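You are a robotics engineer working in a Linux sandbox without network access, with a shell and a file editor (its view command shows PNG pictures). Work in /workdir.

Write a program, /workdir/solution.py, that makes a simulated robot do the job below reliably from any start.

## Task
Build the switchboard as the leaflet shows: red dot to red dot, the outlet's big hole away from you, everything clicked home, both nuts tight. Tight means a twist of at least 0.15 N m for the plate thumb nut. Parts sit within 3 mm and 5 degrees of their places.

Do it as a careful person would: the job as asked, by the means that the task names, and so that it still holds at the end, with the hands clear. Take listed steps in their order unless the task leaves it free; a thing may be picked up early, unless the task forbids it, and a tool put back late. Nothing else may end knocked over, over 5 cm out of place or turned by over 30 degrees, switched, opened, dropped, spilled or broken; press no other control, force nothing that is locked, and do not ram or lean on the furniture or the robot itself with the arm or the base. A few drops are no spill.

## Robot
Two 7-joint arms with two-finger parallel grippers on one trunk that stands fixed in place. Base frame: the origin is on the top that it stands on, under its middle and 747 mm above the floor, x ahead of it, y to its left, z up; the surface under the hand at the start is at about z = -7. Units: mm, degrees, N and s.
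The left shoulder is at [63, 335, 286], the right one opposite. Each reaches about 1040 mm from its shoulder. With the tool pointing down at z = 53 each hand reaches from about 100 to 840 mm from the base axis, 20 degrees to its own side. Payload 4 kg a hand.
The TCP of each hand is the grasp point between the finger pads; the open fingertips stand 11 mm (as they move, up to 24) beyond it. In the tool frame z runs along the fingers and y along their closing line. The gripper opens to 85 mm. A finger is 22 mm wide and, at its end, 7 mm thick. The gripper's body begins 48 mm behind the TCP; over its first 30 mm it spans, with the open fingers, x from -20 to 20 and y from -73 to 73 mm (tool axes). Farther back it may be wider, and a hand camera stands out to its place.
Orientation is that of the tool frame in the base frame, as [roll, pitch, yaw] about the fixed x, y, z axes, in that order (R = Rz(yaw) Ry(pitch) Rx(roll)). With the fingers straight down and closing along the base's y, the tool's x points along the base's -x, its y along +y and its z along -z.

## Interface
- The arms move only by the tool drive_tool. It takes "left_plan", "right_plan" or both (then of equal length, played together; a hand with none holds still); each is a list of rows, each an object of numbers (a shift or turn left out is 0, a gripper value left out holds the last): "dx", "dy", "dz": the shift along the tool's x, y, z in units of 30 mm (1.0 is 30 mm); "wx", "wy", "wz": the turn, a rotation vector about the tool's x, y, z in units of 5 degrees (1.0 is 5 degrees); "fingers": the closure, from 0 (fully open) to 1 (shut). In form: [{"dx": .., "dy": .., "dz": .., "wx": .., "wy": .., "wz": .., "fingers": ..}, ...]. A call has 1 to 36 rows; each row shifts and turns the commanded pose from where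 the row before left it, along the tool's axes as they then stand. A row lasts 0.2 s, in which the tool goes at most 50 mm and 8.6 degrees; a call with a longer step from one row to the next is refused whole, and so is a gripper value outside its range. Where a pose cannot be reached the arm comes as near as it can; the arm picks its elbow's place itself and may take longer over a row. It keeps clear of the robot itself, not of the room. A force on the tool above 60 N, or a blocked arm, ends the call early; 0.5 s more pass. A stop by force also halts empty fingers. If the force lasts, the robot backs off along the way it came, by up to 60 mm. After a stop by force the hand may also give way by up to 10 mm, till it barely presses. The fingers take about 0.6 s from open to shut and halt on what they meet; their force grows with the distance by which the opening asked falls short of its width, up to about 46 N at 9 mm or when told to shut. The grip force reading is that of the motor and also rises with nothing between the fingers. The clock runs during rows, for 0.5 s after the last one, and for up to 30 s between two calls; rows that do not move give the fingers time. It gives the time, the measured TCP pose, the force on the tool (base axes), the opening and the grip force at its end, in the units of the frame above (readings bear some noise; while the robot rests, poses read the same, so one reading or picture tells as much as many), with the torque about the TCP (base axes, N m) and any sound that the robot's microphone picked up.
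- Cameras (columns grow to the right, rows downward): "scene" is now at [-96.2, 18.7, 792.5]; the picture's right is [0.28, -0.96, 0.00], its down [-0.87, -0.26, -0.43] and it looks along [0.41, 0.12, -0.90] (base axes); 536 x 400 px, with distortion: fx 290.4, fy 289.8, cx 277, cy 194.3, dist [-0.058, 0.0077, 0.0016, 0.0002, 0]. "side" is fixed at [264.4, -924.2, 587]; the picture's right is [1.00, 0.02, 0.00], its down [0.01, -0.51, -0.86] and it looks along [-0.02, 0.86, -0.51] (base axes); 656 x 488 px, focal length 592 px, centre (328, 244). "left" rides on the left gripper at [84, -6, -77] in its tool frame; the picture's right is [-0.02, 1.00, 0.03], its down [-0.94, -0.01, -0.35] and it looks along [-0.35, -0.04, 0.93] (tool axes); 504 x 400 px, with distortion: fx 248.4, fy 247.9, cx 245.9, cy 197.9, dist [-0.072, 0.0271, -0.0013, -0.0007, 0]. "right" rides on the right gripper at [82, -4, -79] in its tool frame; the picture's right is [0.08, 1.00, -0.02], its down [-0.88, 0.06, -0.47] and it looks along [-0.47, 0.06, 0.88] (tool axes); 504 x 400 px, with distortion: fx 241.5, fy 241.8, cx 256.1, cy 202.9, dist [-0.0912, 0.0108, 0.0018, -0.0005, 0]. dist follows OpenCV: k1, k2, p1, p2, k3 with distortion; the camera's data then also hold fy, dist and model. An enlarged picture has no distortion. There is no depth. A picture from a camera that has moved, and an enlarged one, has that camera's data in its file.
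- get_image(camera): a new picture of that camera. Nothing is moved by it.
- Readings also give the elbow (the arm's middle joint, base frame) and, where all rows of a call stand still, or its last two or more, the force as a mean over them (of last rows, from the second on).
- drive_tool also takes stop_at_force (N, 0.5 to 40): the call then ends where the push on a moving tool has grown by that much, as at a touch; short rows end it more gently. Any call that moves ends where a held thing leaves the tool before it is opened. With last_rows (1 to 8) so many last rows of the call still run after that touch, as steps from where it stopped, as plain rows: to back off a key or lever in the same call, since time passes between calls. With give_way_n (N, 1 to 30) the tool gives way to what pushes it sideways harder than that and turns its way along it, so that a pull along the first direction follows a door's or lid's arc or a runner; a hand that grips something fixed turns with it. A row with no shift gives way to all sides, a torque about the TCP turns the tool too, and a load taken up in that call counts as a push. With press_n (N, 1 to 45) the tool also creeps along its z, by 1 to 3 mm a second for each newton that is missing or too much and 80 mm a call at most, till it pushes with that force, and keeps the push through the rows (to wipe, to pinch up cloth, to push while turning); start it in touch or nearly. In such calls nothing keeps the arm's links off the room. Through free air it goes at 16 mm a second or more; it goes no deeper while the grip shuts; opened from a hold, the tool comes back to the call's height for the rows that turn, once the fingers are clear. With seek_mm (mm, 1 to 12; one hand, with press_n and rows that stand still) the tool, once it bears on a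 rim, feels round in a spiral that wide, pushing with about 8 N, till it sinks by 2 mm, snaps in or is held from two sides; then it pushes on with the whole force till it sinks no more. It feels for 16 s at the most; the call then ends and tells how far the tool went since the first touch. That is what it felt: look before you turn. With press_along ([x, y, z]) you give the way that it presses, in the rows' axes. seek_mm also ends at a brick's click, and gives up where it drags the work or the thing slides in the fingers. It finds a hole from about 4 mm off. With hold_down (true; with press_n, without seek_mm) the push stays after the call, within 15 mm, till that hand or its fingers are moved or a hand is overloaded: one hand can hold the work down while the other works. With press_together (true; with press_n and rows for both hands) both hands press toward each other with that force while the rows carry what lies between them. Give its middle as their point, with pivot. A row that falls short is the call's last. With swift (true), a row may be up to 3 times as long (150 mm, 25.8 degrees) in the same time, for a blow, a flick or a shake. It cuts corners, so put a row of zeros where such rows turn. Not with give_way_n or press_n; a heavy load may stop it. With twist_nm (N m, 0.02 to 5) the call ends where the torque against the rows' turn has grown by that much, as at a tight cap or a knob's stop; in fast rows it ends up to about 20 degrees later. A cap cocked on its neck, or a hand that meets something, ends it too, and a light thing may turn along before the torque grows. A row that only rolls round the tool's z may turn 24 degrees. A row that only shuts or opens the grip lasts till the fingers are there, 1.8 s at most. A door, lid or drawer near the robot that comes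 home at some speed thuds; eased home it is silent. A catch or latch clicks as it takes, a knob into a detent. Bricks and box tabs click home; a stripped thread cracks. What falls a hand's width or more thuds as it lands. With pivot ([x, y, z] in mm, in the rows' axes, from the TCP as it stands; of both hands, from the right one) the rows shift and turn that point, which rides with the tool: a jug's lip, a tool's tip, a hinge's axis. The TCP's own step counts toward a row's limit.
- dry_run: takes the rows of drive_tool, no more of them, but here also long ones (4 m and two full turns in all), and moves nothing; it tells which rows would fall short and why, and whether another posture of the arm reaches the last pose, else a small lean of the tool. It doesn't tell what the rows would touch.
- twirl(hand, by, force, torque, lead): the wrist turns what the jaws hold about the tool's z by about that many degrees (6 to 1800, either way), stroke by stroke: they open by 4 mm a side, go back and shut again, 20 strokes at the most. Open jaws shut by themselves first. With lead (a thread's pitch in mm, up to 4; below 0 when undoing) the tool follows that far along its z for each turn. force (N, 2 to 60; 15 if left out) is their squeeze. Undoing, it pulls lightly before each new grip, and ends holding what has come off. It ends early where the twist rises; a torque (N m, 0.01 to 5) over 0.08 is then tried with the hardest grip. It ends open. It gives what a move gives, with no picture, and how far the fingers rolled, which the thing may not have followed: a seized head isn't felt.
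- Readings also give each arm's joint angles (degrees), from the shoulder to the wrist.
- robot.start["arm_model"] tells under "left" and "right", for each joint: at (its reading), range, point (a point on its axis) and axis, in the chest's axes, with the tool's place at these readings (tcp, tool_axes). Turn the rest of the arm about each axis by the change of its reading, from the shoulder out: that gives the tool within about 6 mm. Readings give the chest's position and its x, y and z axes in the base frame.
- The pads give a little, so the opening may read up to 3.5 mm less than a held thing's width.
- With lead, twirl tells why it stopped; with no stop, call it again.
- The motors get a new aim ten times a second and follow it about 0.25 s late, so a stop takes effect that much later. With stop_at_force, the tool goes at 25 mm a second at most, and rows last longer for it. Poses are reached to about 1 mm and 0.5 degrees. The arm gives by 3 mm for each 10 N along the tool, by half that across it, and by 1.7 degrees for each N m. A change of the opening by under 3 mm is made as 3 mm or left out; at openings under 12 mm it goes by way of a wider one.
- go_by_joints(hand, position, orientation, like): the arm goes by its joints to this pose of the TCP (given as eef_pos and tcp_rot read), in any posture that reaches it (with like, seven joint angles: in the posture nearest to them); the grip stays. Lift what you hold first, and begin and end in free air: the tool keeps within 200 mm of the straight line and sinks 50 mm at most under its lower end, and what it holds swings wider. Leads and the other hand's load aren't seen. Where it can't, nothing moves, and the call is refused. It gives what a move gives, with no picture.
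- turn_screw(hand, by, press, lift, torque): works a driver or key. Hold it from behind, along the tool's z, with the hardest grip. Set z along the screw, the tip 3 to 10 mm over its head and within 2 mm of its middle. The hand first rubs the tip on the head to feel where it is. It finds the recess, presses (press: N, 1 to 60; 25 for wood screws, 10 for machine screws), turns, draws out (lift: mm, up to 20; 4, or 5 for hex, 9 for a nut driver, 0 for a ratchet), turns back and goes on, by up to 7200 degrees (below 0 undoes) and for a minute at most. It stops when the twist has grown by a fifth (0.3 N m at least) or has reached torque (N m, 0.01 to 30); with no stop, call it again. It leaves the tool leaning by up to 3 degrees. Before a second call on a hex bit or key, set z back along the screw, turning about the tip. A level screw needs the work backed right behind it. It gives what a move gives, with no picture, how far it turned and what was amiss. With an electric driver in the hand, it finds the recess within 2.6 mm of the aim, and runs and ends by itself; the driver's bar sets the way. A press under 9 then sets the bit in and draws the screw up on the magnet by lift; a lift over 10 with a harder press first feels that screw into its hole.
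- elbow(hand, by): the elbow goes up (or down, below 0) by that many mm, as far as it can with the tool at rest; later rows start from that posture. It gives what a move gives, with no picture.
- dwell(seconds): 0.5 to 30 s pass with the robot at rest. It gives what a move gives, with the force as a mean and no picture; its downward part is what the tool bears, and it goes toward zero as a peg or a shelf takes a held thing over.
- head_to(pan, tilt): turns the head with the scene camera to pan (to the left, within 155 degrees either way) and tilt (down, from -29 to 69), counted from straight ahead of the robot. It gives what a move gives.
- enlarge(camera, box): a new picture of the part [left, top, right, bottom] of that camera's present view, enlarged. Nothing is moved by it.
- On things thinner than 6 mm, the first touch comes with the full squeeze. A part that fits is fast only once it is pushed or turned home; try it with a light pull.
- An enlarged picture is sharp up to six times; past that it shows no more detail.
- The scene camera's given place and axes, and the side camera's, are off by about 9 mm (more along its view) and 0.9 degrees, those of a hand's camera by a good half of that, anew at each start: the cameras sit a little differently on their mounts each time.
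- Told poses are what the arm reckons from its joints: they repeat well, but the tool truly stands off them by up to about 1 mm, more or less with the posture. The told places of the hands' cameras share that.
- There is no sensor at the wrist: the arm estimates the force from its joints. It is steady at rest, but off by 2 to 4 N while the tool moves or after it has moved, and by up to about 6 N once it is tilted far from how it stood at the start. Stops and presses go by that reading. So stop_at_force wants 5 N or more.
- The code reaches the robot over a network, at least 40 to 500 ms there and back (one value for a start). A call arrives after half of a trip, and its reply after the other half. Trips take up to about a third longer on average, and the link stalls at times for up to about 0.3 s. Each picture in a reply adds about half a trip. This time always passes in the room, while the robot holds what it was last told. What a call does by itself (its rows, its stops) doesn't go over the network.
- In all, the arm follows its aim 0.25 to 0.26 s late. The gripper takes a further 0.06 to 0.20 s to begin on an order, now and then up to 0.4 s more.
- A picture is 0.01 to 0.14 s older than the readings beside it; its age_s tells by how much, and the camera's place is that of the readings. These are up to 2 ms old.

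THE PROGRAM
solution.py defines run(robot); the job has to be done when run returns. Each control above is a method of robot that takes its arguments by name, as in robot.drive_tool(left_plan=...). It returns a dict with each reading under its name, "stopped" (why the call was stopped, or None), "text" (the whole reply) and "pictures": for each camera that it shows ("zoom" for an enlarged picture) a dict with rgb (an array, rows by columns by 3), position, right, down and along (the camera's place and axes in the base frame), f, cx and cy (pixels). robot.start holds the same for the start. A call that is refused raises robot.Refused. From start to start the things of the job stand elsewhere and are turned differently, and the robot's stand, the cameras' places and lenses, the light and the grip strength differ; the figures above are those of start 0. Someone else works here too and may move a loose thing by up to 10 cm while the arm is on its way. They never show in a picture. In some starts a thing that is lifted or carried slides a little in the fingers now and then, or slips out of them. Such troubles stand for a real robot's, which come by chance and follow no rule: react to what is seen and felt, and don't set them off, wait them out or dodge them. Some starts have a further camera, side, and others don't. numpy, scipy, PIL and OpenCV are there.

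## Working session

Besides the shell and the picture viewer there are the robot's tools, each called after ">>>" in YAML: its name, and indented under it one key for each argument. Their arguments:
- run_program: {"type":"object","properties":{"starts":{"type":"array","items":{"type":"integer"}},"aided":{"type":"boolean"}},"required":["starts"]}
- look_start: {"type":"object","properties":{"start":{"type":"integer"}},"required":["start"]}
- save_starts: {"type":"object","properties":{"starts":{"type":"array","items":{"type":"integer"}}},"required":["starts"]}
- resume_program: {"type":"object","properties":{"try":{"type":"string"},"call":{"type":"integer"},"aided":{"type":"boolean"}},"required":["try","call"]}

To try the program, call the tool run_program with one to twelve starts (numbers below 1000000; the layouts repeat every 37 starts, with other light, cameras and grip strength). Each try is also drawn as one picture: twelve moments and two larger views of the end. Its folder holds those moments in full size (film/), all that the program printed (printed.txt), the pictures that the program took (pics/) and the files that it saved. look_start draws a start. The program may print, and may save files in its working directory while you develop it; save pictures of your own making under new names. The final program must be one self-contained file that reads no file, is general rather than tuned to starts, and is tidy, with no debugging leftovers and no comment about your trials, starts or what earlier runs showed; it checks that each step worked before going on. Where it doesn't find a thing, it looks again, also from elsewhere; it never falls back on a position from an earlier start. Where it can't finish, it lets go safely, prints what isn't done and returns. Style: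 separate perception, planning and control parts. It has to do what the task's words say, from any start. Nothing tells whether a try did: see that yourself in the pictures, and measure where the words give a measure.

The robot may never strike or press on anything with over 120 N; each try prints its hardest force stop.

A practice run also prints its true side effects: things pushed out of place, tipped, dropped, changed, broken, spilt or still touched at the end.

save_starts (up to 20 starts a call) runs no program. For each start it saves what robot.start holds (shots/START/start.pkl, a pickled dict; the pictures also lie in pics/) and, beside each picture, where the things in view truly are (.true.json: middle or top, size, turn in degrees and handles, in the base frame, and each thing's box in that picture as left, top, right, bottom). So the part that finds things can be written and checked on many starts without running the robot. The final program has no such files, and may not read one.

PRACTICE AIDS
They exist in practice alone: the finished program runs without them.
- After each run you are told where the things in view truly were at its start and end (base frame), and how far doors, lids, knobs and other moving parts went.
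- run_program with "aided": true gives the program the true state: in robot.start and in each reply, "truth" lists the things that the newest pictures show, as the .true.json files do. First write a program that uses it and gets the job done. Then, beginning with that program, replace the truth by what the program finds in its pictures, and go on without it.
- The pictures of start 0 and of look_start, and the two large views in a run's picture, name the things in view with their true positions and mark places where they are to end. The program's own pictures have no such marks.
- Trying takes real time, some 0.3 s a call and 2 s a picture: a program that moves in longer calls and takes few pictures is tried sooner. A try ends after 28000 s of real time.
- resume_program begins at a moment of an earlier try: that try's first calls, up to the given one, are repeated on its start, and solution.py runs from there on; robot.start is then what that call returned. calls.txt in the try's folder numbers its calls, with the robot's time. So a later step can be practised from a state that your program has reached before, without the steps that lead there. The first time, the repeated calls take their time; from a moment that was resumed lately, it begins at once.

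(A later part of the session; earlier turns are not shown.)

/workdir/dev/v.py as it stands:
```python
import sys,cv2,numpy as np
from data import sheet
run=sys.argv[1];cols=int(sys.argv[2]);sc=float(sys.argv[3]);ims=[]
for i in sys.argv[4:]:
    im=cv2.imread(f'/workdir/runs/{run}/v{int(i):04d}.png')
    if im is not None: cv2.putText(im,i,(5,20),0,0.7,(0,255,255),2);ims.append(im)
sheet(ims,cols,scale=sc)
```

>>> run_program:
  starts: [2,9,3,8]
  aided: true

```text
start 2: the program ran to its end; ended at 1569 s after 964 calls; force stops 0; side effects: none; picture: runs/020_start2/film.png
truly, at the start (base frame, mm): module grid middle [416.0, -18.0, 3.0], turned -108.0 degrees; face plate middle [443.0, 481.0, 6.0], turned 102.0 degrees; fuse module middle [254.0, -238.0, 3.0], turned -31.0 degrees; indicator module middle [401.0, 795.0, 3.0], turned 76.0 degrees; outlet module middle [135.0, 509.0, 7.0], turned -88.0 degrees; switch module middle [298.0, -114.0, 3.0], turned 161.0 degrees; switch module middle [332.0, 544.0, 3.0], turned -25.0 degrees; switch module middle [180.0, 378.0, 3.0], turned -159.0 degrees; switch module middle [119.0, 639.0, 3.0], turned 153.0 degrees; switch module middle [288.0, 631.0, 3.0], turned 157.0 degrees; bell push module middle [307.0, -33.0, 3.0], turned 52.0 degrees; fan regulator module middle [124.0, 24.0, 13.0], turned -141.0 degrees; fuse carrier middle [140.0, -239.0, -1.0], turned -108.0 degrees; regulator cap middle [170.0, 149.0, 0.0], turned 102.0 degrees; plate thumb nut middle [202.0, -56.0, 0.0], turned -73.0 degrees; plate thumb nut middle [133.0, 284.0, 0.0], turned -40.0 degrees
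truly, at the end (base frame, mm): module grid middle [411.0, 309.0, 34.0], turned -49.0 degrees; face plate middle [442.0, 481.0, 6.0], turned 102.0 degrees; fuse module middle [327.0, 406.0, 69.0], turned 131.0 degrees; indicator module middle [342.0, 387.0, 69.0], turned 131.0 degrees; outlet module middle [135.0, 509.0, 7.0], turned -88.0 degrees; switch module middle [298.0, -114.0, 3.0], turned 161.0 degrees; switch module middle [331.0, 544.0, 3.0], turned -25.0 degrees; switch module middle [180.0, 378.0, 3.0], turned -159.0 degrees; switch module middle [119.0, 639.0, 3.0], turned 153.0 degrees; switch module middle [288.0, 631.0, 3.0], turned 157.0 degrees; bell push module middle [307.0, -33.0, 3.0], turned 52.0 degrees; fan regulator module middle [124.0, 24.0, 13.0], turned -141.0 degrees; fuse carrier middle [140.0, -239.0, -1.0], turned -108.0 degrees; regulator cap middle [170.0, 149.0, 0.0], turned 102.0 degrees; plate thumb nut middle [202.0, -56.0, 0.0], turned -73.0 degrees; plate thumb nut middle [133.0, 284.0, 0.0], turned -40.0 degrees
DEV CAP

start 9: the program ran to its end; ended at 371 s after 172 calls; force stops 0; side effects: none; picture: runs/020_start9/film.png
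truly, at the start (base frame, mm): module grid middle [449.0, 275.0, 7.0], turned -95.0 degrees; face plate middle [492.0, -286.0, -3.0], turned 90.0 degrees; fuse module middle [196.0, 37.0, 4.0], turned 154.0 degrees; indicator module middle [100.0, 19.0, 4.0], turned -52.0 degrees; outlet module middle [303.0, 323.0, 7.0], turned 37.0 degrees; switch module middle [180.0, -385.0, 4.0], turned -137.0 degrees; switch module middle [217.0, 227.0, 4.0], turned 106.0 degrees; switch module middle [393.0, 359.0, 4.0], turned 24.0 degrees; switch module middle [373.0, 598.0, 4.0], turned -9.0 degrees; switch module middle [58.0, -148.0, 4.0], turned 120.0 degrees; bell push module middle [198.0, 438.0, 4.0], turned 104.0 degrees; fan regulator module middle [250.0, -151.0, 12.0], turned 123.0 degrees; fuse carrier middle [452.0, 32.0, 0.0], turned -117.0 degrees; regulator cap middle [300.0, 497.0, 0.0], turned -59.0 degrees; plate thumb nut middle [146.0, -89.0, 0.0], turned 160.0 degrees; plate thumb nut middle [139.0, 197.0, 0.0], turned 84.0 degrees
truly, at the end (base frame, mm): module grid middle [449.0, 275.0, 7.0], turned -95.0 degrees; face plate middle [492.0, -286.0, -3.0], turned 90.0 degrees; fuse module middle [196.0, 37.0, 4.0], turned 154.0 degrees; indicator module middle [100.0, 19.0, 4.0], turned -52.0 degrees; outlet module middle [303.0, 323.0, 7.0], turned 37.0 degrees; switch module middle [180.0, -385.0, 4.0], turned -137.0 degrees; switch module middle [217.0, 227.0, 4.0], turned 106.0 degrees; switch module middle [393.0, 359.0, 4.0], turned 24.0 degrees; switch module middle [373.0, 598.0, 4.0], turned -9.0 degrees; switch module middle [58.0, -148.0, 4.0], turned 120.0 degrees; bell push module middle [198.0, 438.0, 4.0], turned 104.0 degrees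; fan regulator module middle [250.0, -151.0, 12.0], turned 123.0 degrees; fuse carrier middle [452.0, 32.0, 0.0], turned -117.0 degrees; regulator cap middle [300.0, 497.0, 0.0], turned -59.0 degrees; plate thumb nut middle [146.0, -89.0, 0.0], turned 160.0 degrees; plate thumb nut middle [139.0, 197.0, 0.0], turned 84.0 degrees
Stopped: the box wasn't found.
Not done: grid, fuse, indicator, outlet, switch, switch, switch, switch, switch, bell push, regulator, plate, cap, carrier, nut, nut

start 3: the program ran to its end; ended at 1365 s after 822 calls; force stops 0; side effects: sb switch1 is still touched; picture: runs/020_start3/film.png
truly, at the start (base frame, mm): module grid middle [440.0, 345.0, 9.0], turned -95.0 degrees; face plate middle [400.0, -112.0, 7.0], turned 86.0 degrees; fuse module middle [268.0, -120.0, 7.0], turned -86.0 degrees; indicator module middle [520.0, 391.0, 7.0], turned -64.0 degrees; outlet module middle [150.0, -281.0, 11.0], turned -134.0 degrees; switch module middle [170.0, 138.0, 7.0], turned -105.0 degrees; switch module middle [265.0, 491.0, 7.0], turned 138.0 degrees; switch module middle [311.0, 614.0, 7.0], turned -115.0 degrees; switch module middle [290.0, 427.0, 7.0], turned 101.0 degrees; switch module middle [159.0, 410.0, 7.0], turned 73.0 degrees; bell push module middle [386.0, -344.0, 7.0], turned 147.0 degrees; fan regulator module middle [158.0, 550.0, 17.0], turned 166.0 degrees; fuse carrier middle [106.0, 186.0, 3.0], turned 23.0 degrees; regulator cap middle [144.0, -137.0, 4.0], turned -77.0 degrees; plate thumb nut middle [95.0, 44.0, 4.0], turned -167.0 degrees; plate thumb nut middle [269.0, -258.0, 4.0], turned 138.0 degrees
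truly, at the end (base frame, mm): module grid middle [292.0, 168.0, 48.0], turned -97.0 degrees; face plate middle [400.0, -112.0, 7.0], turned 86.0 degrees; fuse module middle [309.0, 304.0, 54.0], turned -97.0 degrees; indicator module middle [306.0, 280.0, 54.0], turned -97.0 degrees; outlet module middle [301.0, 243.0, 51.0], turned -97.0 degrees; switch module middle [297.0, 205.0, 54.0], turned -96.0 degrees; switch module middle [296.0, 205.0, 89.0], turned -98.0 degrees; switch module middle [518.0, 147.0, 14.0], turned -120.0 degrees; switch module middle [419.0, 627.0, 7.0], turned 160.0 degrees; switch module middle [180.0, 650.0, 7.0], turned 0.0 degrees; bell push module middle [386.0, -344.0, 7.0], turned 147.0 degrees; fan regulator module middle [158.0, 550.0, 17.0], turned 166.0 degrees; fuse carrier middle [106.0, 186.0, 3.0], turned 23.0 degrees; regulator cap middle [144.0, -137.0, 4.0], turned -77.0 degrees; plate thumb nut middle [95.0, 44.0, 4.0], turned -167.0 degrees; plate thumb nut middle [269.0, -258.0, 4.0], turned 138.0 degrees
DEV CAP

start 8: the program ran to its end; ended at 320 s after 172 calls; force stops 0; side effects: none; picture: runs/020_start8/film.png
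truly, at the start (base frame, mm): module grid middle [480.0, 34.0, 6.0], turned 104.0 degrees; face plate middle [513.0, -456.0, 6.0], turned 106.0 degrees; fuse module middle [375.0, -555.0, 4.0], turned 120.0 degrees; indicator module middle [363.0, -727.0, 4.0], turned 86.0 degrees; outlet module middle [235.0, -225.0, 7.0], turned 179.0 degrees; switch module middle [226.0, 22.0, 4.0], turned 71.0 degrees; switch module middle [196.0, -328.0, 4.0], turned -24.0 degrees; switch module middle [24.0, 143.0, 4.0], turned 33.0 degrees; switch module middle [363.0, 21.0, 4.0], turned 114.0 degrees; switch module middle [220.0, 226.0, 4.0], turned 14.0 degrees; bell push module middle [281.0, 95.0, 4.0], turned 169.0 degrees; fan regulator module middle [93.0, -9.0, 13.0], turned 10.0 degrees; fuse carrier middle [567.0, -395.0, -1.0], turned 160.0 degrees; regulator cap middle [371.0, -485.0, 0.0], turned 42.0 degrees; plate thumb nut middle [123.0, -391.0, 0.0], turned -44.0 degrees; plate thumb nut middle [143.0, -233.0, 0.0], turned 133.0 degrees
truly, at the end (base frame, mm): module grid middle [480.0, 34.0, 6.0], turned 104.0 degrees; face plate middle [513.0, -456.0, 6.0], turned 106.0 degrees; fuse module middle [375.0, -555.0, 4.0], turned 120.0 degrees; indicator module middle [363.0, -727.0, 4.0], turned 86.0 degrees; outlet module middle [235.0, -225.0, 7.0], turned 179.0 degrees; switch module middle [226.0, 22.0, 4.0], turned 71.0 degrees; switch module middle [196.0, -328.0, 4.0], turned -24.0 degrees; switch module middle [24.0, 143.0, 4.0], turned 33.0 degrees; switch module middle [363.0, 21.0, 4.0], turned 114.0 degrees; switch module middle [220.0, 226.0, 4.0], turned 14.0 degrees; bell push module middle [281.0, 95.0, 4.0], turned 169.0 degrees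; fan regulator module middle [93.0, -9.0, 13.0], turned 10.0 degrees; fuse carrier middle [567.0, -395.0, -1.0], turned 160.0 degrees; regulator cap middle [371.0, -485.0, 0.0], turned 42.0 degrees; plate thumb nut middle [123.0, -391.0, 0.0], turned -44.0 degrees; plate thumb nut middle [143.0, -233.0, 0.0], turned 133.0 degrees
Stopped: the box wasn't found.
Not done: grid, fuse, indicator, outlet, switch, switch, switch, switch, switch, bell push, regulator, plate, cap, carrier, nut, nut
```

```bash
cd /workdir && for s in 8 9; do grep -v " mv \| odd \| posture \| still " runs/020_start$s/out.txt | cut -c1-260; done; for s in 2; do grep -v " mv \| odd \| posture \| still \| note \|stopped in row" runs/020_start$s/out.txt | cut -c1-170; done
```

```text
[266 c136] calib (array([  0.3,  -4.9, -11.1]), array([-0.2,  0.3, -0.3]), array([-1, -1, -1,  0,  2, -3, -1])) (array([-2.8, -0.3,  0.9]), array([ 0.1, -0.3, -0.6]), array([ 1, -2,  3,  0, -4,  3,  1])) 4.59 0.15
[288 c148] box [ 339.8 -237.2   44.8] -83.21 1.018 0.43
[303 c160] box [ 339.8 -236.8   45.2] -83.21 1.019 0.44
[320 c172] box [ 339.8 -236.9   45.3] -83.21 1.0192 0.44
[320 c172] PRINT Stopped: the box wasn't found.
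[320 c172] PRINT Not done: grid, fuse, indicator, outlet, switch, switch, switch, switch, switch, bell push, regulator, plate, cap, carrier, nut, nut
[320 c172] END rss 236 cpu 17
[288 c131] calib (array([ 0.7, -4. , -0.7]), array([ 0. , -0.3, -0.1]), array([ 5,  7, -5, -1,  2,  3,  0])) (array([ 1.6, -0.4, -9.3]), array([0.1, 0.2, 0.1]), array([ -2,  -3, -10,  -4,   1,   4,   0])) 4.38 0.33
[332 c148] box [282.4  95.4  33. ] -95.98 0.9965 0.42
[350 c160] box [283.3  95.9  36.3] -97.38 0.995 0.43
[370 c172] box [282.9  93.2  36.2] -97.38 0.981 0.44
[370 c172] PRINT Stopped: the box wasn't found.
[370 c172] PRINT Not done: grid, fuse, indicator, outlet, switch, switch, switch, switch, switch, bell push, regulator, plate, cap, carrier, nut, nut
[370 c172] END rss 236 cpu 17
[244 c135] calib (array([ 1.2, -1.3, -2.5]), array([-0.4, -0.4,  0.2]), array([ 7, -1, 11, -5, -1,  6,  1])) (array([  0.7,  -1.9, -11.1]), array([ 0.6,  0.3, -0.6]), arr
[280 c150] box [296.3 264.9  39. ] -96.23 1.0215 0.92
[512 c330]  NOFOLLOW right 50 [ 439.9 -329.9  330. ] row 1, 2, 3, 4, 5, 6, 7, 8, 9, 10, 11, 12, 13, 14, 15, 16, 17, 18, 19, 20, 21, 22, 23, 24, 25, 26, 27, 28, 29 (row 1:
[512 c331]  NOFOLLOW right 50 [ 439.9 -329.9  330. ] row 1, 2, 3, 4, 5, 6, 7, 8, 9, 10, 11, 12, 13, 14, 15, 16, 17, 18, 19, 20, 21, 22, 23, 24, 25, 26, 27, 28, 29 (row 1:
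[512 c335]  NOFOLLOW right 46 [328.6 -61.2 330. ] row 1, 2, 3, 4, 5, 6, 7, 8, 9, 10, 11, 12, 13, 14, 15, 16, 17, 18, 19, 20, 21, 22, 23, 24, 25, 26, 27 (row 1: joint 6 at
[542 c347] ADVANCE grid [416.6 -18.1   3.1] rss 242 cpu 48
[548 c349] move grid right 3.5 final lean 0 w 58 78 togo 0.0
[560 c354] confirm [-0.2  0.   0. ] [-0.  0.  0.] m 0.79 s 0.94 T [ 0.3 -0.1  0.1] tilt 2
[567 c358] grip -0.1 [-0.1  0.4 -0.2] [ 0.5 -1.4  2.2] 50.7
[574 c363] load [ 0.2  0.1 -0.3] [-0.  0.  0.] m 0.48 s 0.84 T [ 0.7 -0.4  0.3] tilt 0
[574 c364] align box [-0.5  0.1 -0. ] -0.06 0.84 208
[580 c368] trimmed [ 0.2 -0.3 27.1] [-0.   0.1  0.3]
[582 c369] PRINT Trying again: the grid slipped in the right hand.
[630 c396] ADVANCE grid [296.2 265.7  43.5] rss 242 cpu 53
[636 c398] move grid right 2.9 final lean 0 w 58 78 togo 0.0
[651 c403] confirm [ 0.4  0.  -0. ] [-0.  0. -0.] m 0.67 s 0.94 T [ 0.7 -0.3  0.5] tilt 0
[658 c407] grip -0.1 [ 0.  -0.3  0.5] [ 1.7 -1.7  0.7] 50.2
[660 c408] pressed [-0.4  0.7  0.3]
[690 c425] align box [ 0.2  0.2 -0. ] 0.15 0.88 1019
[690 c425] verify grid 2.8 1.1 0.3 m 0.70 s 0.94 T [ 0.3 -0.4  0.2] tilt 0
[690 c425] ACCEPT grid
[690 c425] ADVANCE fuse [ 254.2 -238.4    3. ] rss 242 cpu 54
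[690 c425] move fuse left 10.0 [ 252.  -214.     8.4] lean 21 w 41 61 togo 0.0
[708 c430] confirm [ 0.3 -0.5  0. ] [-0.   0.   0.2] m 0.72 s 0.88 T [ 0.5 -0.9  0.1] tilt 90
[716 c434] grip 0.0 [ 0.3  0.4 -0.5] [-0.7  0.8  0.5] 50.8
[723 c439] load [ 0.1  0.1 -1.4] [ 0.2 -2.1 -0.1] m 0.55 s 1.00 T [-0.7  0.6  0.1] tilt 2
[728 c441] laid False [ 0.3  0.  -0. ] [0.2 1.3 6.7]
[731 c443] ADVANCE fuse [ 252.  -214.     9.9] rss 242 cpu 56
[731 c443] move fuse left 5.0 final lean 11 w 41 61 togo 0.0
[734 c446] confirm [ 0.8 -0.3  0. ] [0.  0.  0.1] m 0.56 s 0.99 T [-0.2 -0.3 -0. ] tilt 0
[741 c450] grip 0.0 [-0.  -0.2  0.7] [0.9 0.3 0.8] 50.9
[752 c455] load [ 0. -0. -0.] [ 0.   0.1 -0. ] m 0.18 s 0.96 T [0.2 0.4 0. ] tilt 0
[752 c456] align grid [-0.8  0.6  0.1] -0.07 0.83 211
[753 c457] trimmed [-0.3  0.1 19.4] [ 0.  -0.1 -0. ]
[756 c458] felt True [-0.  -0.2 11.3] [ 0.5  0.8 -0.5] [-0.1 -0.  -0. ]
[757 c459] sought {} [-0.3  0.1  5.7]
[764 c460] sought {'seek_mm': 3} [-0.1 -1.7  4.9]
[766 c461]   .. heard: snap
[766 c461] pressed 20 [-0.1 -1.5  0.6]
[769 c463] ACCEPT fuse
[769 c463] ADVANCE indicator [401.1 795.    4.1] rss 242 cpu 57
[769 c463] move indicator left 13.2 [324.  746.    8.4] lean 28 w 41 61 togo 0.0
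[778 c467] confirm [-0.5 -0.  -0. ] [-0.   0.  -0.2] m 0.74 s 1.00 T [-0.3 -0.   1. ] tilt 90
[784 c471] grip 0.0 [ 0.2  0.  -0.1] [0.3 0.7 1.6] 50.7
[793 c476] load [-0.3  0.5  3.8] [-0.6  2.6 -0.3] m 0.69 s 0.90 T [ 0.4 -1.5 -2. ] tilt 4
[797 c478] laid False [ 0.1 -0.2 -1.6] [-0.7  3.2  2.2]
[800 c480] ADVANCE indicator [324.  746.    8.9] rss 242 cpu 58
[800 c480] move indicator left 4.7 final lean 11 w 41 61 togo 0.0
[806 c484] confirm [-0.  1.  0.] [-0.  -0.   0.3] m 0.78 s 1.00 T [-0.   0.  -0.1] tilt 0
[812 c488] grip 0.0 [0.5 0.1 0.3] [-0.1  0.   0. ] 50.8
[820 c493] load [-0.  -0.  -0.2] [-0.   0.4 -0. ] m -0.03 s 1.00 T [ 0.2 -0.7 -0.4] tilt 0
[820 c494] align grid [ 0.2 -0.7  0. ] 0.09 0.71 187
[822 c495] trimmed [-0.1  0.4 19.6] [-0.2 -0.1 -0.2]
[824 c496] felt True [ 0.4  0.2 11.2] [0.4 1.  0.1] [-0.2  0.1  0.1]
[826 c497] sought {} [0.5 0.4 6. ]
[832 c498] sought {'seek_mm': 3} [1.9 1.3 5.7]
[834 c500] load [-0.1 -0.1 -0.3] [-0.   0.4 -0. ] m -0.03 s 0.97 T [ 0.3 -0.5  0.5] tilt 1
[834 c501] align grid [ 0.1 -0.8 -0. ] -0.01 0.49 138
[836 c502] trimmed [-0.6 -0.1 19.7] [-0.4 -0.  -0.1]
[839 c503] felt True [ 0.3 -0.7  7. ] [0.3 1.4 1.1] [-0.2  0.   0. ]
[841 c504] sought {} [ 0.2 -0.7  6.1]
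[846 c505] sought {'seek_mm': 3} [2.3 0.9 6. ]
[848 c507] load [-0.  -0.   0.2] [-0.   0.1 -0. ] m -0.04 s 0.91 T [0.3 0.2 0.3] tilt 1
[848 c508] align grid [ 0.1 -0.8 -0. ] 0.0 0.43 124
[850 c509] trimmed [ 0.1  0.8 19.7] [-0.5  0.  -0. ]
[853 c510] felt True [0.1 0.4 7.3] [-0.1  1.2 -1.6] [-0.2 -0.1  0. ]
[855 c511] sought {} [0.3 0.6 5.6]
[861 c512] sought {'seek_mm': 3} [2.2 1.1 5.5]
[863 c514] load [ 0.1 -0.1  0.4] [-0.   0.1 -0. ] m -0.05 s 0.94 T [ 0.   0.2 -0.3] tilt 1
[863 c515] align grid [ 0.5 -0.9  0. ] -0.08 0.49 139
[868 c519] trimmed [-0.5 -1.4 19. ] [-0.1  0.1  0.1]
[871 c520] felt True [ 0.2 -0.3  5.8] [0.1 0.2 1.6] [-0.1  0.1  0.1]
[873 c521] sought {} [ 0.2 -0.3  5.4]
[879 c522] sought {'seek_mm': 3} [2.6 1.5 5.2]
[881 c524] load [-0.1  0.  -0.2] [ 0.   0.2 -0. ] m -0.03 s 0.88 T [ 0.7 -0.   0.3] tilt 1
[881 c525] align grid [ 0.6  1.1 -0. ] -0.1 0.41 118
[884 c527] trimmed [ 0.1 -0.2 19.5] [-0.3  0.1 -0.2]
[887 c528] felt True [0.2 0.6 6.8] [ 0.6 -1.2  0.2] [-0.3 -0.1  0.1]
[889 c529] sought {} [0.1 0.6 5.7]
[906 c530]   .. the left tool went since the first touch: [0.6, -2.9, -0.5]
[906 c530] sought {'seek_mm': 3} [1.8 0.8 5.2]
[908 c532] load [0.1 0.  0.1] [ 0.   0.2 -0. ] m -0.03 s 0.95 T [0.3 0.  0.2] tilt 1
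[908 c533] align grid [ 0.7  1.1 -0. ] -0.04 0.43 122
[912 c536] trimmed [-0.6 -0.2 19.1] [-0.3 -0.1  0. ]
[915 c537] felt True [ 0.3 -0.3  6.5] [0.3 1.2 1.6] [-0.  -0.2  0. ]
[917 c538] sought {} [ 0.3 -0.3  6.1]
[923 c539] sought {'seek_mm': 3} [2.  1.1 5.7]
[925 c541] load [ 0.1 -0.   0.2] [-0.  -0.1 -0. ] m -0.03 s 0.84 T [ 0.6 -0.1 -0. ] tilt 1
[925 c542] align grid [ 0.  -1.2 -0. ] -0.01 0.44 126
[927 c543] trimmed [-0.1 -0.4 19.1] [-0.1  0.1 -0. ]
[930 c544] felt True [0.7 1.  6.4] [-1.1  1.2  0.5] [-0.2 -0.3  0.2]
[932 c545] sought {} [0.8 1.1 5.5]
[939 c546] sought {'seek_mm': 3} [ 2.2 -1.3  5.2]
[942 c548] load [-0.1  0.1 -0.5] [ 0.   0.4 -0. ] m -0.04 s 0.97 T [0.7 0.5 0. ] tilt 1
[942 c549] align grid [-0.2 -0.8  0. ] 0.07 0.41 115
[943 c550] trimmed [ 0.2  0.1 19.4] [-0.3 -0.1 -0.2]
[946 c551] felt True [ 0.3 -0.9  6.8] [0.4 0.4 0.7] [-0.  -0.2  0.1]
[948 c552] sought {} [ 0.2 -0.6  6.2]
[953 c553] sought {'seek_mm': 3} [2.1 0.7 5.7]
[956 c555] load [ 0. -0.  0.] [ 0.   0.4 -0. ] m -0.04 s 0.81 T [ 0.5 -0.4  0.1] tilt 1
[956 c555] PRINT Trying again: the indicator doesn't go into its place.
[966 c562] load [-0.7  0.3 -0. ] [-0.1 -2.3  0.2] m 0.56 s 0.79 T [-0.2  0.3  0. ] tilt 0
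[972 c567] laid True [-0.2  0.1  5.9] [-0.5 -0.2  1.1]
[978 c571] ADVANCE indicator [324.  722.    8.9] rss 242 cpu 60
[978 c571] move indicator left 4.7 final lean 11 w 41 61 togo 0.0
[980 c574] confirm [-2.1 -0.5  0.6] [ 1.9 -0.2 -1.2] m 0.72 s 0.61 T [-3.1  0.5 -4.5] tilt 2
[987 c578] grip 0.8 [-0.8  0.1  0.4] [0.3 0.5 0.5] 50.5
[994 c582] PRINT Trying again: the indicator slipped in the left hand.
[1064 c627] ADVANCE indicator [404.1 491.4  47.7] rss 242 cpu 84
[1064 c627] move indicator left 6.7 final lean 2 w 41 61 togo 0.0
[1072 c630] confirm [-0.2  0.   0. ] [-0.  -0.  -0.1] m 0.78 s 0.84 T [-0.1  0.5 -0.3] tilt 6
[1079 c634] grip 0.0 [-0.3 -0.2  0.1] [ 0.2  0.4 -0.4] 50.1
[1088 c638] PRINT Trying again: the indicator slipped in the left hand.
[1297 c775] PRINT Trying again: the indicator is nowhere to be seen.
[1367 c824] PRINT Trying again: the right hand ended 15 mm and 2 degrees short.
[1490 c910] PRINT Trying again: the indicator is nowhere to be seen.
[1560 c960] PRINT Trying again: the right hand ended 26 mm and 5 degrees short.
[1569 c964] PRINT Trying again: the right hand ended 28 mm and 5 degrees short.
[1569 c965] PRINT DEV CAP
[1569 c965] END rss 242 cpu 151
```

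View /workdir/runs/020_start2/film.png

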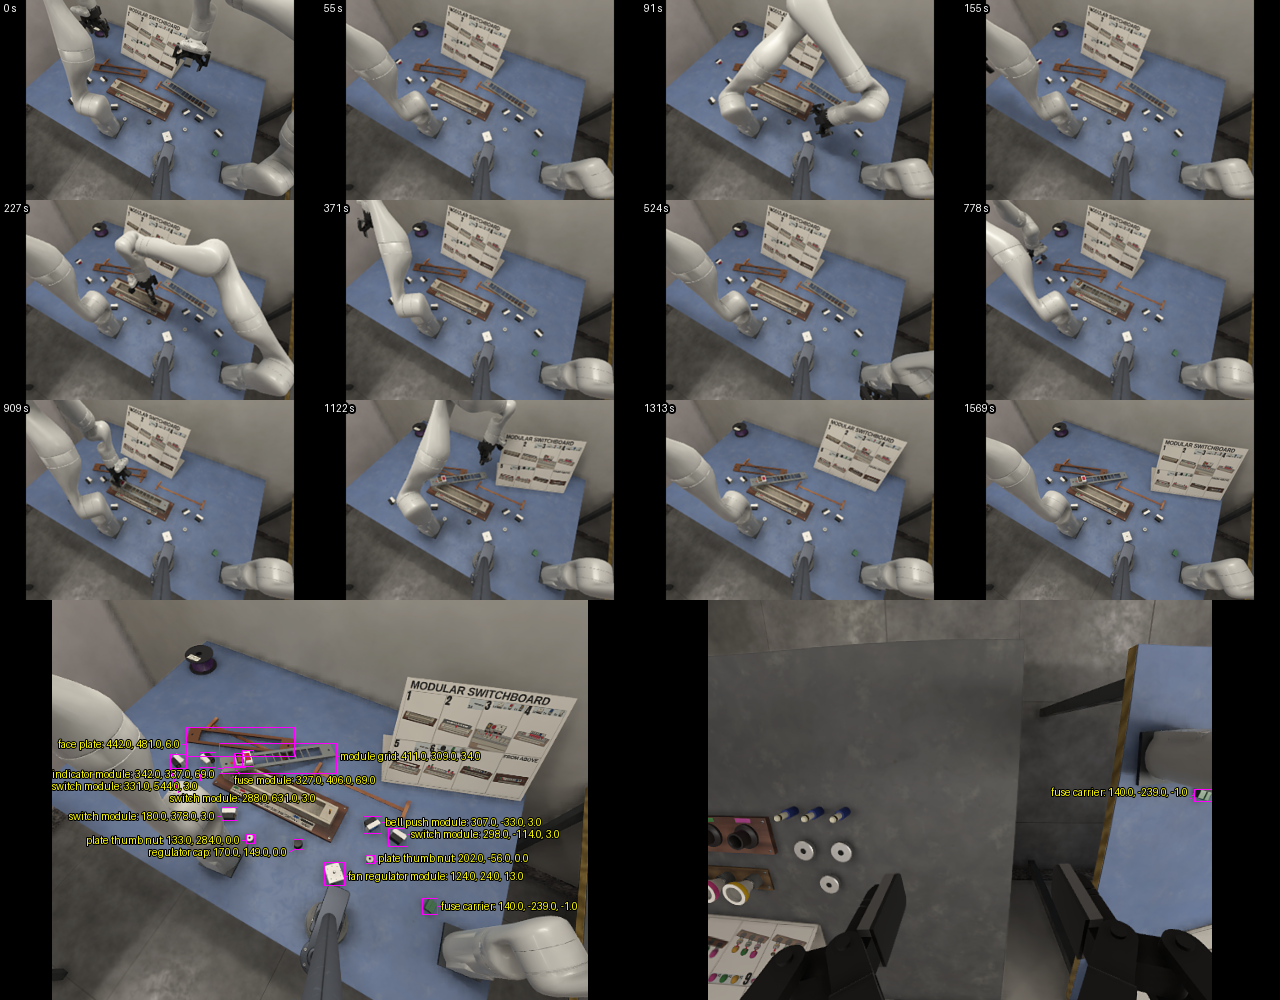

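```bash
cd /workdir && python dev/v.py 020_start2 4 0.8 456 494 501 555 562 574 630 396 2>/dev/null; sed -n 365,372p runs/020_start2/calls.txt | cut -c1-400; grep "c36[89]\]\|c37[0-4]\]" runs/020_start2/out.txt | cut -c1-250
```

```text
365 576.6 s drive_tool
366 577.6 s drive_tool
367 578.6 s drive_tool
368 579.6 s drive_tool
369 582.5 s drive_tool
370 583.5 s drive_tool
371 584.4 s drive_tool
372 584.6 s dry_run
[580 c368]  mv right trim 1 [296.5 264.7  86.9] err [ 0.2 -0.3  0.1] 0.31 [66 55 -3 58  2 64 14]
[580 c368] trimmed [ 0.2 -0.3 27.1] [-0.   0.1  0.3]
[582 c369]   .. stopped in row 12 (right hand): the held thing left the tool; the commanded pose is now the measured one
[582 c369] PRINT Trying again: the grid slipped in the right hand.
[584 c370]  mv left rise 1 [ 60.6 709.3 331.6] err [0. 0. 0.] 0.00 [-74   9  18  91  -3  79 -86]
[584 c371]   .. stopped in row 3 (right hand): the held thing left the tool; the commanded pose is now the measured one
[584 c371]  mv right rise 1 [295.8 266.6  90.2] err [-0.7 -0.1 -1.8] 0.00 [66 55 -3 58  2 64 14]
[596 c374]  mv right travel 43 [  59.7 -709.5  329.7] err [-0.2  0.4 -0.3] 0.10 [-35  18  74  93 -17  82 -68]
```

View /workdir/tmp/m.png

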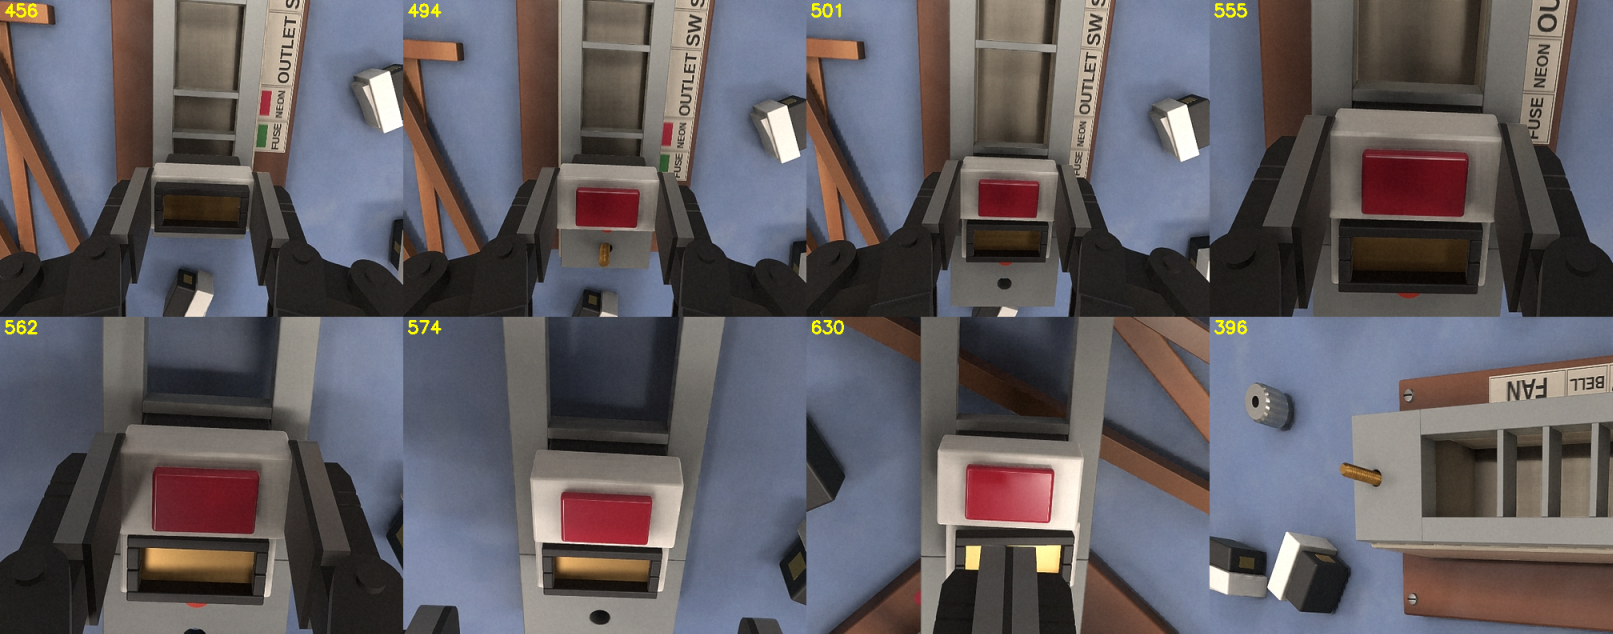

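```bash
cd /workdir && grep "c32[4-9]\]\|c33[0-9]\]\|c34[0-2]\]\|c81[5-9]\]\|c82[0-5]\]" runs/020_start2/out.txt | sed 's/row 1, 2.*(row/(row/' | cut -c1-200; grep -v " mv \| odd \| posture \| still \| note \|stopped in row\| confirm \| grip \|trimmed\| laid " runs/020_start3/out.txt | cut -c1-150 | sed -n 4,200p
```

```text
[512 c324]  NOFOLLOW right 55 [  59.9 -709.9  330. ] row 4, 5, 23, 24, 25, 26, 27, 28, 29, 30, 31 (row 4: joint 6 at its end (1 is at the shoulder); short by 9.0 mm and 4.0 degrees; another posture of
[512 c325]  NOFOLLOW right 54 [  59.9 -709.9  330. ] row 4, 5, 23, 24, 25, 26, 27, 28, 29, 30, 31 (row 4: joint 6 at its end (1 is at the shoulder); short by 8.0 mm and 4.0 degrees; another posture of
[512 c326]  NOFOLLOW right 64 [  59.9 -709.9  330. ] (row 1: joint 6 at its end (1 is at the shoulder); short by 128.0 mm and 0.0 degrees; another posture of the arm reaches the last 
[512 c327]  NOFOLLOW right 65 [  59.9 -709.9  330. ] (row 1: joint 6 at its end (1 is at the shoulder); short by 128.0 mm and 0.0 degrees; another posture of the arm reaches t
[512 c328]  NOFOLLOW right 43 [ 439.9 -329.9  330. ] row 3, 4, 5, 6, 7 (row 3: joint 6 at its end (1 is at the shoulder); short by 28.0 mm and 12.0 degrees; another posture of the arm reaches the last
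[512 c329]  NOFOLLOW right 42 [ 439.9 -329.9  330. ] row 2, 3, 4, 5, 6, 7, 8 (row 2: joint 6 at its end (1 is at the shoulder); short by 13.0 mm and 6.0 degrees; another posture of the arm reaches the
[512 c330]  NOFOLLOW right 50 [ 439.9 -329.9  330. ] (row 1: joint 6 at its end (1 is at the shoulder); short by 128.0 mm and 0.0 degrees; anot
[512 c331]  NOFOLLOW right 50 [ 439.9 -329.9  330. ] (row 1: joint 6 at its end (1 is at the shoulder); short by 128.0 mm and 0.0 degrees; anot
[512 c332]  NOFOLLOW right 37 [328.6 -61.2 330. ] (row 1: joint 6 at its end (1 is at the shoulder); short by 24.0 mm and 0.0 degrees; another posture of the arm reaches the last pose)
[512 c333]  NOFOLLOW right 36 [328.6 -61.2 330. ] (row 1: joint 6 at its end (1 is at the shoulder); short by 42.0 mm and 0.0 degrees; another posture of the arm reaches the last pose)
[512 c334]  NOFOLLOW right 44 [328.6 -61.2 330. ] (row 1: joint 6 at its end (1 is at the shoulder); short by 125.0 mm and 0.0 degrees; another posture 
[512 c335]  NOFOLLOW right 46 [328.6 -61.2 330. ] (row 1: joint 6 at its end (1 is at the shoulder); short by 128.0 mm and 0.0 degrees; another post
[512 c336]  NOFOLLOW right 49 [ 328.6 -598.6  330. ] row 4, 5, 6 (row 4: joint 6 at its end (1 is at the shoulder); short by 7.0 mm and 3.0 degrees; another posture of the arm reaches the last pose)
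[512 c337]  NOFOLLOW right 48 [ 328.6 -598.6  330. ] row 2, 3, 4, 5, 6, 7 (row 2: joint 6 at its end (1 is at the shoulder); short by 4.0 mm and 2.0 degrees; another posture of the arm reaches the las
[512 c338]  NOFOLLOW right 57 [ 328.6 -598.6  330. ] (row 1: joint 6 at its end (1 is at the shoulder); short by 130.0 mm and 0.0 degrees; another posture of the arm reaches the last pose)
[512 c339]  NOFOLLOW right 57 [ 328.6 -598.6  330. ] (row 1: joint 6 at its end (1 is at the shoulder); short by 130.0 mm and 0.0 degrees; another posture of the arm reaches the last pose)
[524 c340]  posture right [138  -4  -8 114   8  98  47] err [-0.4 -0.1 -0.3]
[535 c341]  posture right [-86   9   4  91   0  78 -89] err [-0.2  0.2  0.1]
[1350 c815]  mv right swing 4 [ 378.3 -122.7  330.1] err [ 0.2 -0.4  0.1] 0.23 [  -7   16  -53   90   13   80 -103]
[1352 c817]  mv right swing 4 [278.6 -18.9 329.6] err [ 0.7 -0.3 -0.4] 0.23 [  10   18  -60   89   16   81 -106]
[1352 c818] still plate 0.34
[1352 c818] still switch 0.57
[1352 c818] still switch 0.73
[1352 c818] still switch 0.75
[1352 c818] still outlet 0.79
[1352 c818] still switch 0.71
[1352 c818] still cap 0.83
[1352 c818] still regulator 0.83
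[1352 c818] still bell push 0.69
[1352 c818] still nut 0.74
[1352 c818] still switch 0.58
[1352 c818] still carrier 0.64
[1352 c818] still nut 0.66
[1352 c818] odd [ 726.9 -151.9   -8.1] 0.85
[1352 c818] odd [ 602.2 -250.7   -8.1] 0.85
[1352 c818] odd [ 614.4 -110.2   -8.1] 0.85
[1352 c818] odd [ 612.5 -152.7   -8.1] 0.85
[1352 c818] odd [ 677.6 -273.    -8.1] 0.85
[1352 c818] odd [ 718.4 -292.1   -8.1] 0.85
[1352 c818] odd [612.7 -67.3  -8.1] 0.85
[1352 c818] odd [712.  -54.   -8.1] 0.85
[1352 c818] odd [ 612.7 -197.4   -8.1] 0.85
[1352 c818] odd [ 717.7 -113.8   -8.1] 0.85
[1352 c818] odd [ 676.3 -222.1   -8.1] 0.85
[1352 c818] odd [745.3 -75.6  -8.1] 0.85
[1352 c818] odd [696.3 -85.6  -8.1] 0.85
[1352 c818] odd [735.9 -10.7  -8.1] 0.85
[1352 c818] odd [ 693.1 -173.5   -8.1] 0.85
[1352 c818] odd [623.8 -35.3  -8.1] 0.85
[1352 c818] odd [ 594.1 -286.5   -8.1] 0.85
[1352 c818] odd [ 677.7 -123.6   -8.1] 0.85
[1352 c818] odd [755.4 -40.7  -8.1] 0.85
[1352 c818] odd [695.4 -16.6  -8.1] 0.85
[1352 c818] odd [705.6  23.6  -8.1] 0.84
[1352 c818] odd [625.2  36.3  -8.1] 0.84
[1352 c818] odd [747.3  29.4  -8.1] 0.84
[1352 c818] odd [ 636.4 -288.2   -8.1] 0.84
[1360 c820]  mv right travel 16 [689.8 -76.8 187.8] err [1.3 3.5 7.6] 1.58 [   7   44  -34   75   44   48 -110]
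[1363 c821]  posture right [ 25  40   0  76   9  40 -87] err [ 0.1 -0.4  0.1]
[1367 c824]  mv right travel 14 [ 637.9 -205.3  160.5] err [-1.2  9.  11.7] 2.42 [ -4  43  -5  75 -25  60 -98]
[1367 c824] PRINT Trying again: the right hand ended 15 mm and 2 degrees short.
[1368 c825]  mv left rise 1 [ 61.5 710.9 329.7] err [0. 0. 0.] 0.00 [-90  10   0  91   0  78 -89]
[490 c300] move grid left 6.8 final lean 11 w 59 79 togo 0.0
[509 c312] load [-0.  -0.1  0.2] [ 0.  -0.2 -0. ] m 0.31 s 0.81 T [-0.1  0.1  0.1] tilt 1
[509 c313] align box [ 0.  -0.6 -0. ] 0.04 0.83 220
[516 c315] felt False [0.8 0.1 0.6] [-0.5 -0.8  0.6] [ 0.2 -0.1 -0. ]
[517 c316] pressed [0.9 0.3 0.1]
[533 c330] align box [-0.1  0.4  0.1] -0.04 0.93 845
[533 c330] verify grid 2.8 0.9 0.9 m 0.75 s 0.93 T [ 0.1 -0.6  0.1] tilt 0
[533 c330] ACCEPT grid
[533 c330] ADVANCE fuse [ 267.1 -119.7    7.7] rss 250 cpu 53
[533 c330] move fuse left 28.2 [ 250.5 -142.5    7.1] lean 0 w 42 62 togo 1.0
[560 c343] load [0.1 0.  0.5] [-0. -0.  0.] m 0.66 s 1.00 T [-1.3 -0.  -0.2] tilt 90
[566 c347] ADVANCE fuse [ 252.  -142.     7.1] rss 250 cpu 57
[566 c347] move fuse left 9.8 [ 252.  -142.    11.8] lean 28 w 42 62 togo 0.0
[591 c359] load [ 0.2  0.  -0.2] [-0.  -0.3  0. ] m 0.39 s 0.98 T [-0.5  0.4 -0.7] tilt 0
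[598 c363] ADVANCE fuse [ 252.  -142.    13.4] rss 250 cpu 59
[598 c363] move fuse left 5.3 final lean 0 w 42 62 togo 0.0
[618 c375] load [-0.  -0.  -0.3] [-0.   0.2 -0. ] m 0.22 s 0.97 T [-0.2 -0.6 -0. ] tilt 0
[618 c376] align grid [1.1 0.2 0.2] -0.02 0.87 241
[622 c378] felt True [ 0.2  0.2 11.2] [-0.2 -1.5 -2.1] [0.2 0.1 0.2]
[624 c379] sought {} [0.1 0.6 4.8]
[626 c380]   .. heard: snap
[626 c380] pressed 20 [0.1 0.5 0.2]
[629 c382] ACCEPT fuse
[629 c382] ADVANCE indicator [519.8 390.6   6.8] rss 250 cpu 60
[629 c382] move indicator left 11.1 [444.  626.   11.8] lean 28 w 42 62 togo 0.0
[649 c395] load [-0.2  0.5 -0.8] [ 0.3 -0.6 -0.2] m 0.74 s 0.91 T [-0.6  0.1 -1.3] tilt 0
[656 c399] ADVANCE indicator [444.  626.   12.4] rss 250 cpu 62
[656 c399] move indicator left 5.3 final lean 0 w 42 62 togo 0.0
[673 c411] load [ 0.  -0.1  0.1] [-0.  -0.1 -0. ] m -0.06 s 1.00 T [-0.2 -0.6 -0.4] tilt 0
[673 c412] align grid [-0.1  0.1  0.1] -0.08 0.91 385
[678 c415] felt True [ 0.1  0.  11.6] [ 1.  -0.8 -0.7] [ 0.1  0.3 -0.1]
[680 c416] sought {} [0.  0.4 6.1]
[687 c417] sought {'seek_mm': 3} [-2.2 -1.9  5.2]
[690 c419] load [-5.7  3.4  1.9] [ 1.4 18.4 -0.1] m -0.11 s 0.31 T [ 2.4 -6.9 -2.6] tilt 0
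[690 c420] align grid [1.2 0.4 0. ] 0.0 0.25 114
[694 c422] felt True [ 0.  -0.5  5.9] [ 0.7 -0.6 -0.3] [0.  0.1 0.2]
[696 c423] sought {} [ 0.  -0.5  5.9]
[713 c424]   .. the left tool went since the first touch: [0.6, 1.7, -0.4]
[713 c424] sought {'seek_mm': 3} [-1.5  0.3  5.3]
[716 c426] load [ 5.6  2.8 -9.6] [ 0.8 36.3 -0.6] m -0.08 s 0.56 T [2.9 4.7 8.8] tilt 1
[716 c427] align grid [-0.2  0.4 -0. ] -0.08 0.3 135
[722 c431] felt True [0.4 0.1 6.9] [-0.4 -0.1 -1.7] [0.2 0.1 0.1]
[724 c432] sought {} [0.4 0.3 5.6]
[741 c433]   .. the left tool went since the first touch: [-0.3, 0.5, -0.2]
[741 c433] sought {'seek_mm': 3} [0.1 0.3 5.4]
[743 c435] load [-3.5 -0.2  0.7] [ 0.4 35.1 -0. ] m -0.03 s 0.51 T [-0.5 -4.6 -1.5] tilt 1
[743 c436] align grid [ 0.6 -0.1  0.1] 0.02 0.31 143
[748 c440]   .. heard: snap
[749 c441] felt True [-0.7  2.5 18.8] [ 0.2 -0.3  0. ] [-0.   0.  -0.1]
[751 c442] sought {} [-0.5  2.3 18.8]
[756 c443] sought {'seek_mm': 3} [ 1.   2.7 18.8]
[758 c445] load [5.6 3.4 1. ] [-1.5  3.1 -0.3] m -0.16 s 0.48 T [ 3.7  4.9 -2.4] tilt 3
[758 c446] align grid [-0.6  0.3 -0. ] 0.03 0.2 91
[763 c448] felt False [ 0.6 -0.1 -0.5] [ 0.7 -1.6  3.5] [-0.1  0.5  0.1]
[766 c450] ACCEPT indicator
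[766 c450] ADVANCE outlet [ 149.8 -281.    12.1] rss 250 cpu 63
[766 c450] move outlet left 7.6 final lean 11 w 42 62 togo 0.0
[787 c462] load [ 0.1 -0.1  0.3] [-0.  0. -0.] m -0.36 s 0.89 T [ 0.3 -0.1  0.2] tilt 0
[787 c463] align grid [-0.4 -0.9  0.1] -0.13 0.83 369
[792 c465] felt True [-0.   0.5  2.7] [ 0.5 -0.7 -0.5] [ 0.1  0.2 -0.1]
[794 c466] pressed 20 [-0.   0.8  2.4]
[796 c467]   .. heard: snap
[796 c467] pressed 32 [-0.2  0.5  1. ]
[799 c469] ACCEPT outlet
[799 c469] ADVANCE switch [169.8 138.    7.2] rss 250 cpu 64
[809 c472] move switch right 13.8 [156.  122.   11.8] lean 28 w 42 62 togo 0.0
[838 c486] load [-0.2  0.  -0. ] [-0.  -0.1  0. ] m 0.56 s 1.00 T [-0.4  0.2 -0.4] tilt 0
[846 c491] ADVANCE switch [156.  122.   13.1] rss 250 cpu 66
[846 c491] move switch right 1.9 final lean 0 w 42 62 togo 0.0
[866 c504] load [ 0.  0. -0.] [-0. -0.  0.] m -0.48 s 0.90 T [-0.4 -0.  -0.6] tilt 0
[866 c505] align grid [0.2 0.9 0.1] 0.08 0.91 342
[870 c507] felt True [-0.4  0.2 11.2] [2.1 1.3 0.8] [ 0.   0.2 -0. ]
[872 c508] sought {} [-1.1  0.3  5.8]
[888 c509]   .. the right tool went since the first touch: [-0.5, -0.6, -1.6]
[888 c509] sought {'seek_mm': 3} [-0.4 -0.2  4.3]
[890 c510] pressed 20 [-0.4 -0.4  4. ]
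[892 c511]   .. heard: snap
[892 c511] pressed 32 [-1.1 -0.4 -0.4]
[895 c513] PRINT Trying again: the right hand ended 21 mm and 1 degrees short.
[897 c515] ADVANCE switch [295.6 205.7  53.2] rss 250 cpu 66
[897 c515] move switch right 6.0 final lean 11 w 42 62 togo 0.0
[899 c518] PRINT Trying again: the switch isn't where it was.
[1020 c585] ADVANCE switch [290.1 426.1   7.3] rss 250 cpu 89
[1020 c585] move switch left 36.0 [418.8 626.4   7.1] lean 28 w 42 62 togo 1.0
[1039 c597] load [-0.1 -0.  -0.2] [-0.  -0.1  0. ] m 0.77 s 0.99 T [ 0.7 -0.4  0.5] tilt 90
[1046 c601] ADVANCE switch [158.8 409.5   6.9] rss 250 cpu 91
[1046 c601] move switch left 38.8 [181.3 650.    7.1] lean 28 w 42 62 togo 1.0
[1064 c613] load [-0.1 -0.  -0.2] [ 0.  -0.1 -0. ] m 0.78 s 0.94 T [-0.1 -0.3 -0.4] tilt 90
[1070 c617] ADVANCE switch [265.3 491.3   6.6] rss 250 cpu 92
[1070 c617] move switch left 62.1 [346.8 506.4   7.1] lean 30 w 36 56 togo 1.0
[1088 c629] load [ 0.1 -0.1  0.1] [-0.  0. -0.] m 0.50 s 0.98 T [-0.2  0.3 -0.7] tilt 90
[1095 c633] ADVANCE switch [348.  506.    7.1] rss 250 cpu 93
[1095 c633] move switch left 13.2 [348.  506.   11.8] lean 28 w 42 62 togo 0.0
[1116 c645] load [-0. -0.  0.] [-0.  -0.1  0. ] m 0.69 s 1.00 T [ 0.7 -0.3  0.6] tilt 0
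[1122 c649] ADVANCE switch [348.  506.   13.1] rss 250 cpu 94
[1122 c649] move switch left 6.6 final lean 11 w 42 62 togo 0.0
[1145 c661] load [-0.1 -0.  -0.2] [-0.  -0.3  0. ] m -0.21 s 0.99 T [-0.6 -0.2  0.2] tilt 1
[1145 c662] align grid [-0.6  0.1  0.1] 0.14 0.84 375
[1147 c663] PRINT Trying again: the left hand ended 13 mm and 1 degrees short.
[1156 c670] load [-2.4 -0.2 -0.8] [ 1.5 22.2 -3.2] m 0.59 s 0.48 T [-3.1  0.1 -1.4] tilt 5
[1165 c676] ADVANCE switch [348.  482.   13.1] rss 250 cpu 95
[1165 c676] move switch left 4.3 final lean 11 w 42 62 togo 0.0
[1182 c689] load [-0.2 -0.  -0.3] [-0.  -0.2  0. ] m -0.21 s 0.97 T [-0.1 -0.5  0.5] tilt 1
[1182 c690] align grid [0.1 0.2 0.1] 0.03 0.84 371
[1184 c691] PRINT Trying again: the left hand ended 12 mm and 1 degrees short.
[1192 c698] load [-0.9  0.1 -2.1] [ 0.1  0.1 -0.1] m 0.42 s 0.47 T [-0.9 -0.6 -1. ] tilt 5
[1202 c705] ADVANCE switch [311.2 613.5   6.9] rss 250 cpu 95
[1202 c705] move switch left 15.1 [300.  626.   11.8] lean 33 w 42 62 togo 0.0
[1222 c717] load [0.2 0.  0. ] [-0.  0.  0.] m 0.70 s 1.00 T [ 0.   0.3 -0.6] tilt 1
[1229 c721] ADVANCE switch [300.  626.   13.1] rss 250 cpu 97
[1229 c721] move switch left 7.9 final lean 0 w 42 62 togo 0.0
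[1249 c734] load [ 0. -0.  0.] [-0.  -0.2  0. ] m -0.46 s 0.98 T [ 0.3 -0.4 -0.4] tilt 0
[1249 c735] align grid [-0.   0.1 -0. ] 0.0 0.94 342
[1251 c736] PRINT Trying again: the left hand ended 12 mm and 1 degrees short.
[1259 c743] load [-0.6  0.  -1.3] [-0.1 -0.3  0.1] m 0.36 s 0.55 T [-0.4 -0.4 -1.6] tilt 4
[1269 c750] ADVANCE switch [348.  482.   13.1] rss 250 cpu 98
[1269 c750] move switch left 4.6 final lean 11 w 42 62 togo 0.0
[1290 c763] load [-0.2 -0.  -0.4] [-0.  -0.2  0. ] m -0.19 s 0.97 T [-0.3  0.4 -0.6] tilt 0
[1290 c764] align grid [-0.   0.2  0. ] -0.03 0.83 368
[1292 c765] PRINT Trying again: the left hand ended 12 mm and 1 degrees short.
[1301 c772] load [-4.   1.5  2.6] [ 0.8 31.7 -1.7] m 0.58 s 0.38 T [-5.1 -0.8 -4.4] tilt 5
[1310 c778] ADVANCE switch [348.  482.   13.1] rss 250 cpu 98
[1310 c778] move switch left 8.5 final lean 11 w 42 62 togo 0.0
[1327 c792] load [-1.  -0.3  5.7] [ 0.3 14.6 -0.7] m -0.15 s 0.68 T [ 0.3  2.2 -6.3] tilt 0
[1327 c793] align grid [ 0.1  0.  -0. ] -0.01 0.82 364
[1328 c794] PRINT Trying again: the left hand ended 13 mm and 1 degrees short.
[1337 c801] load [-3.3 -0.   0.5] [ 1.2 17.8  0.2] m 0.56 s 0.34 T [-3.7  0.5 -2.1] tilt 4
[1347 c808] ADVANCE switch [348.  482.   13.1] rss 250 cpu 99
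[1347 c808] move switch left 8.1 final lean 11 w 42 62 togo 0.0
[1363 c820] load [ 0.1 -0.   0.3] [-0.  -0.3  0. ] m -0.21 s 0.98 T [-0.2 -0.3 -0. ] tilt 0
[1363 c821] align grid [ 0.1 -0.2 -0. ] -0.01 0.85 377
[1365 c822] PRINT Trying again: the left hand ended 13 mm and 1 degrees short.
[1365 c823] PRINT DEV CAP
[1365 c823] END rss 250 cpu 100
```

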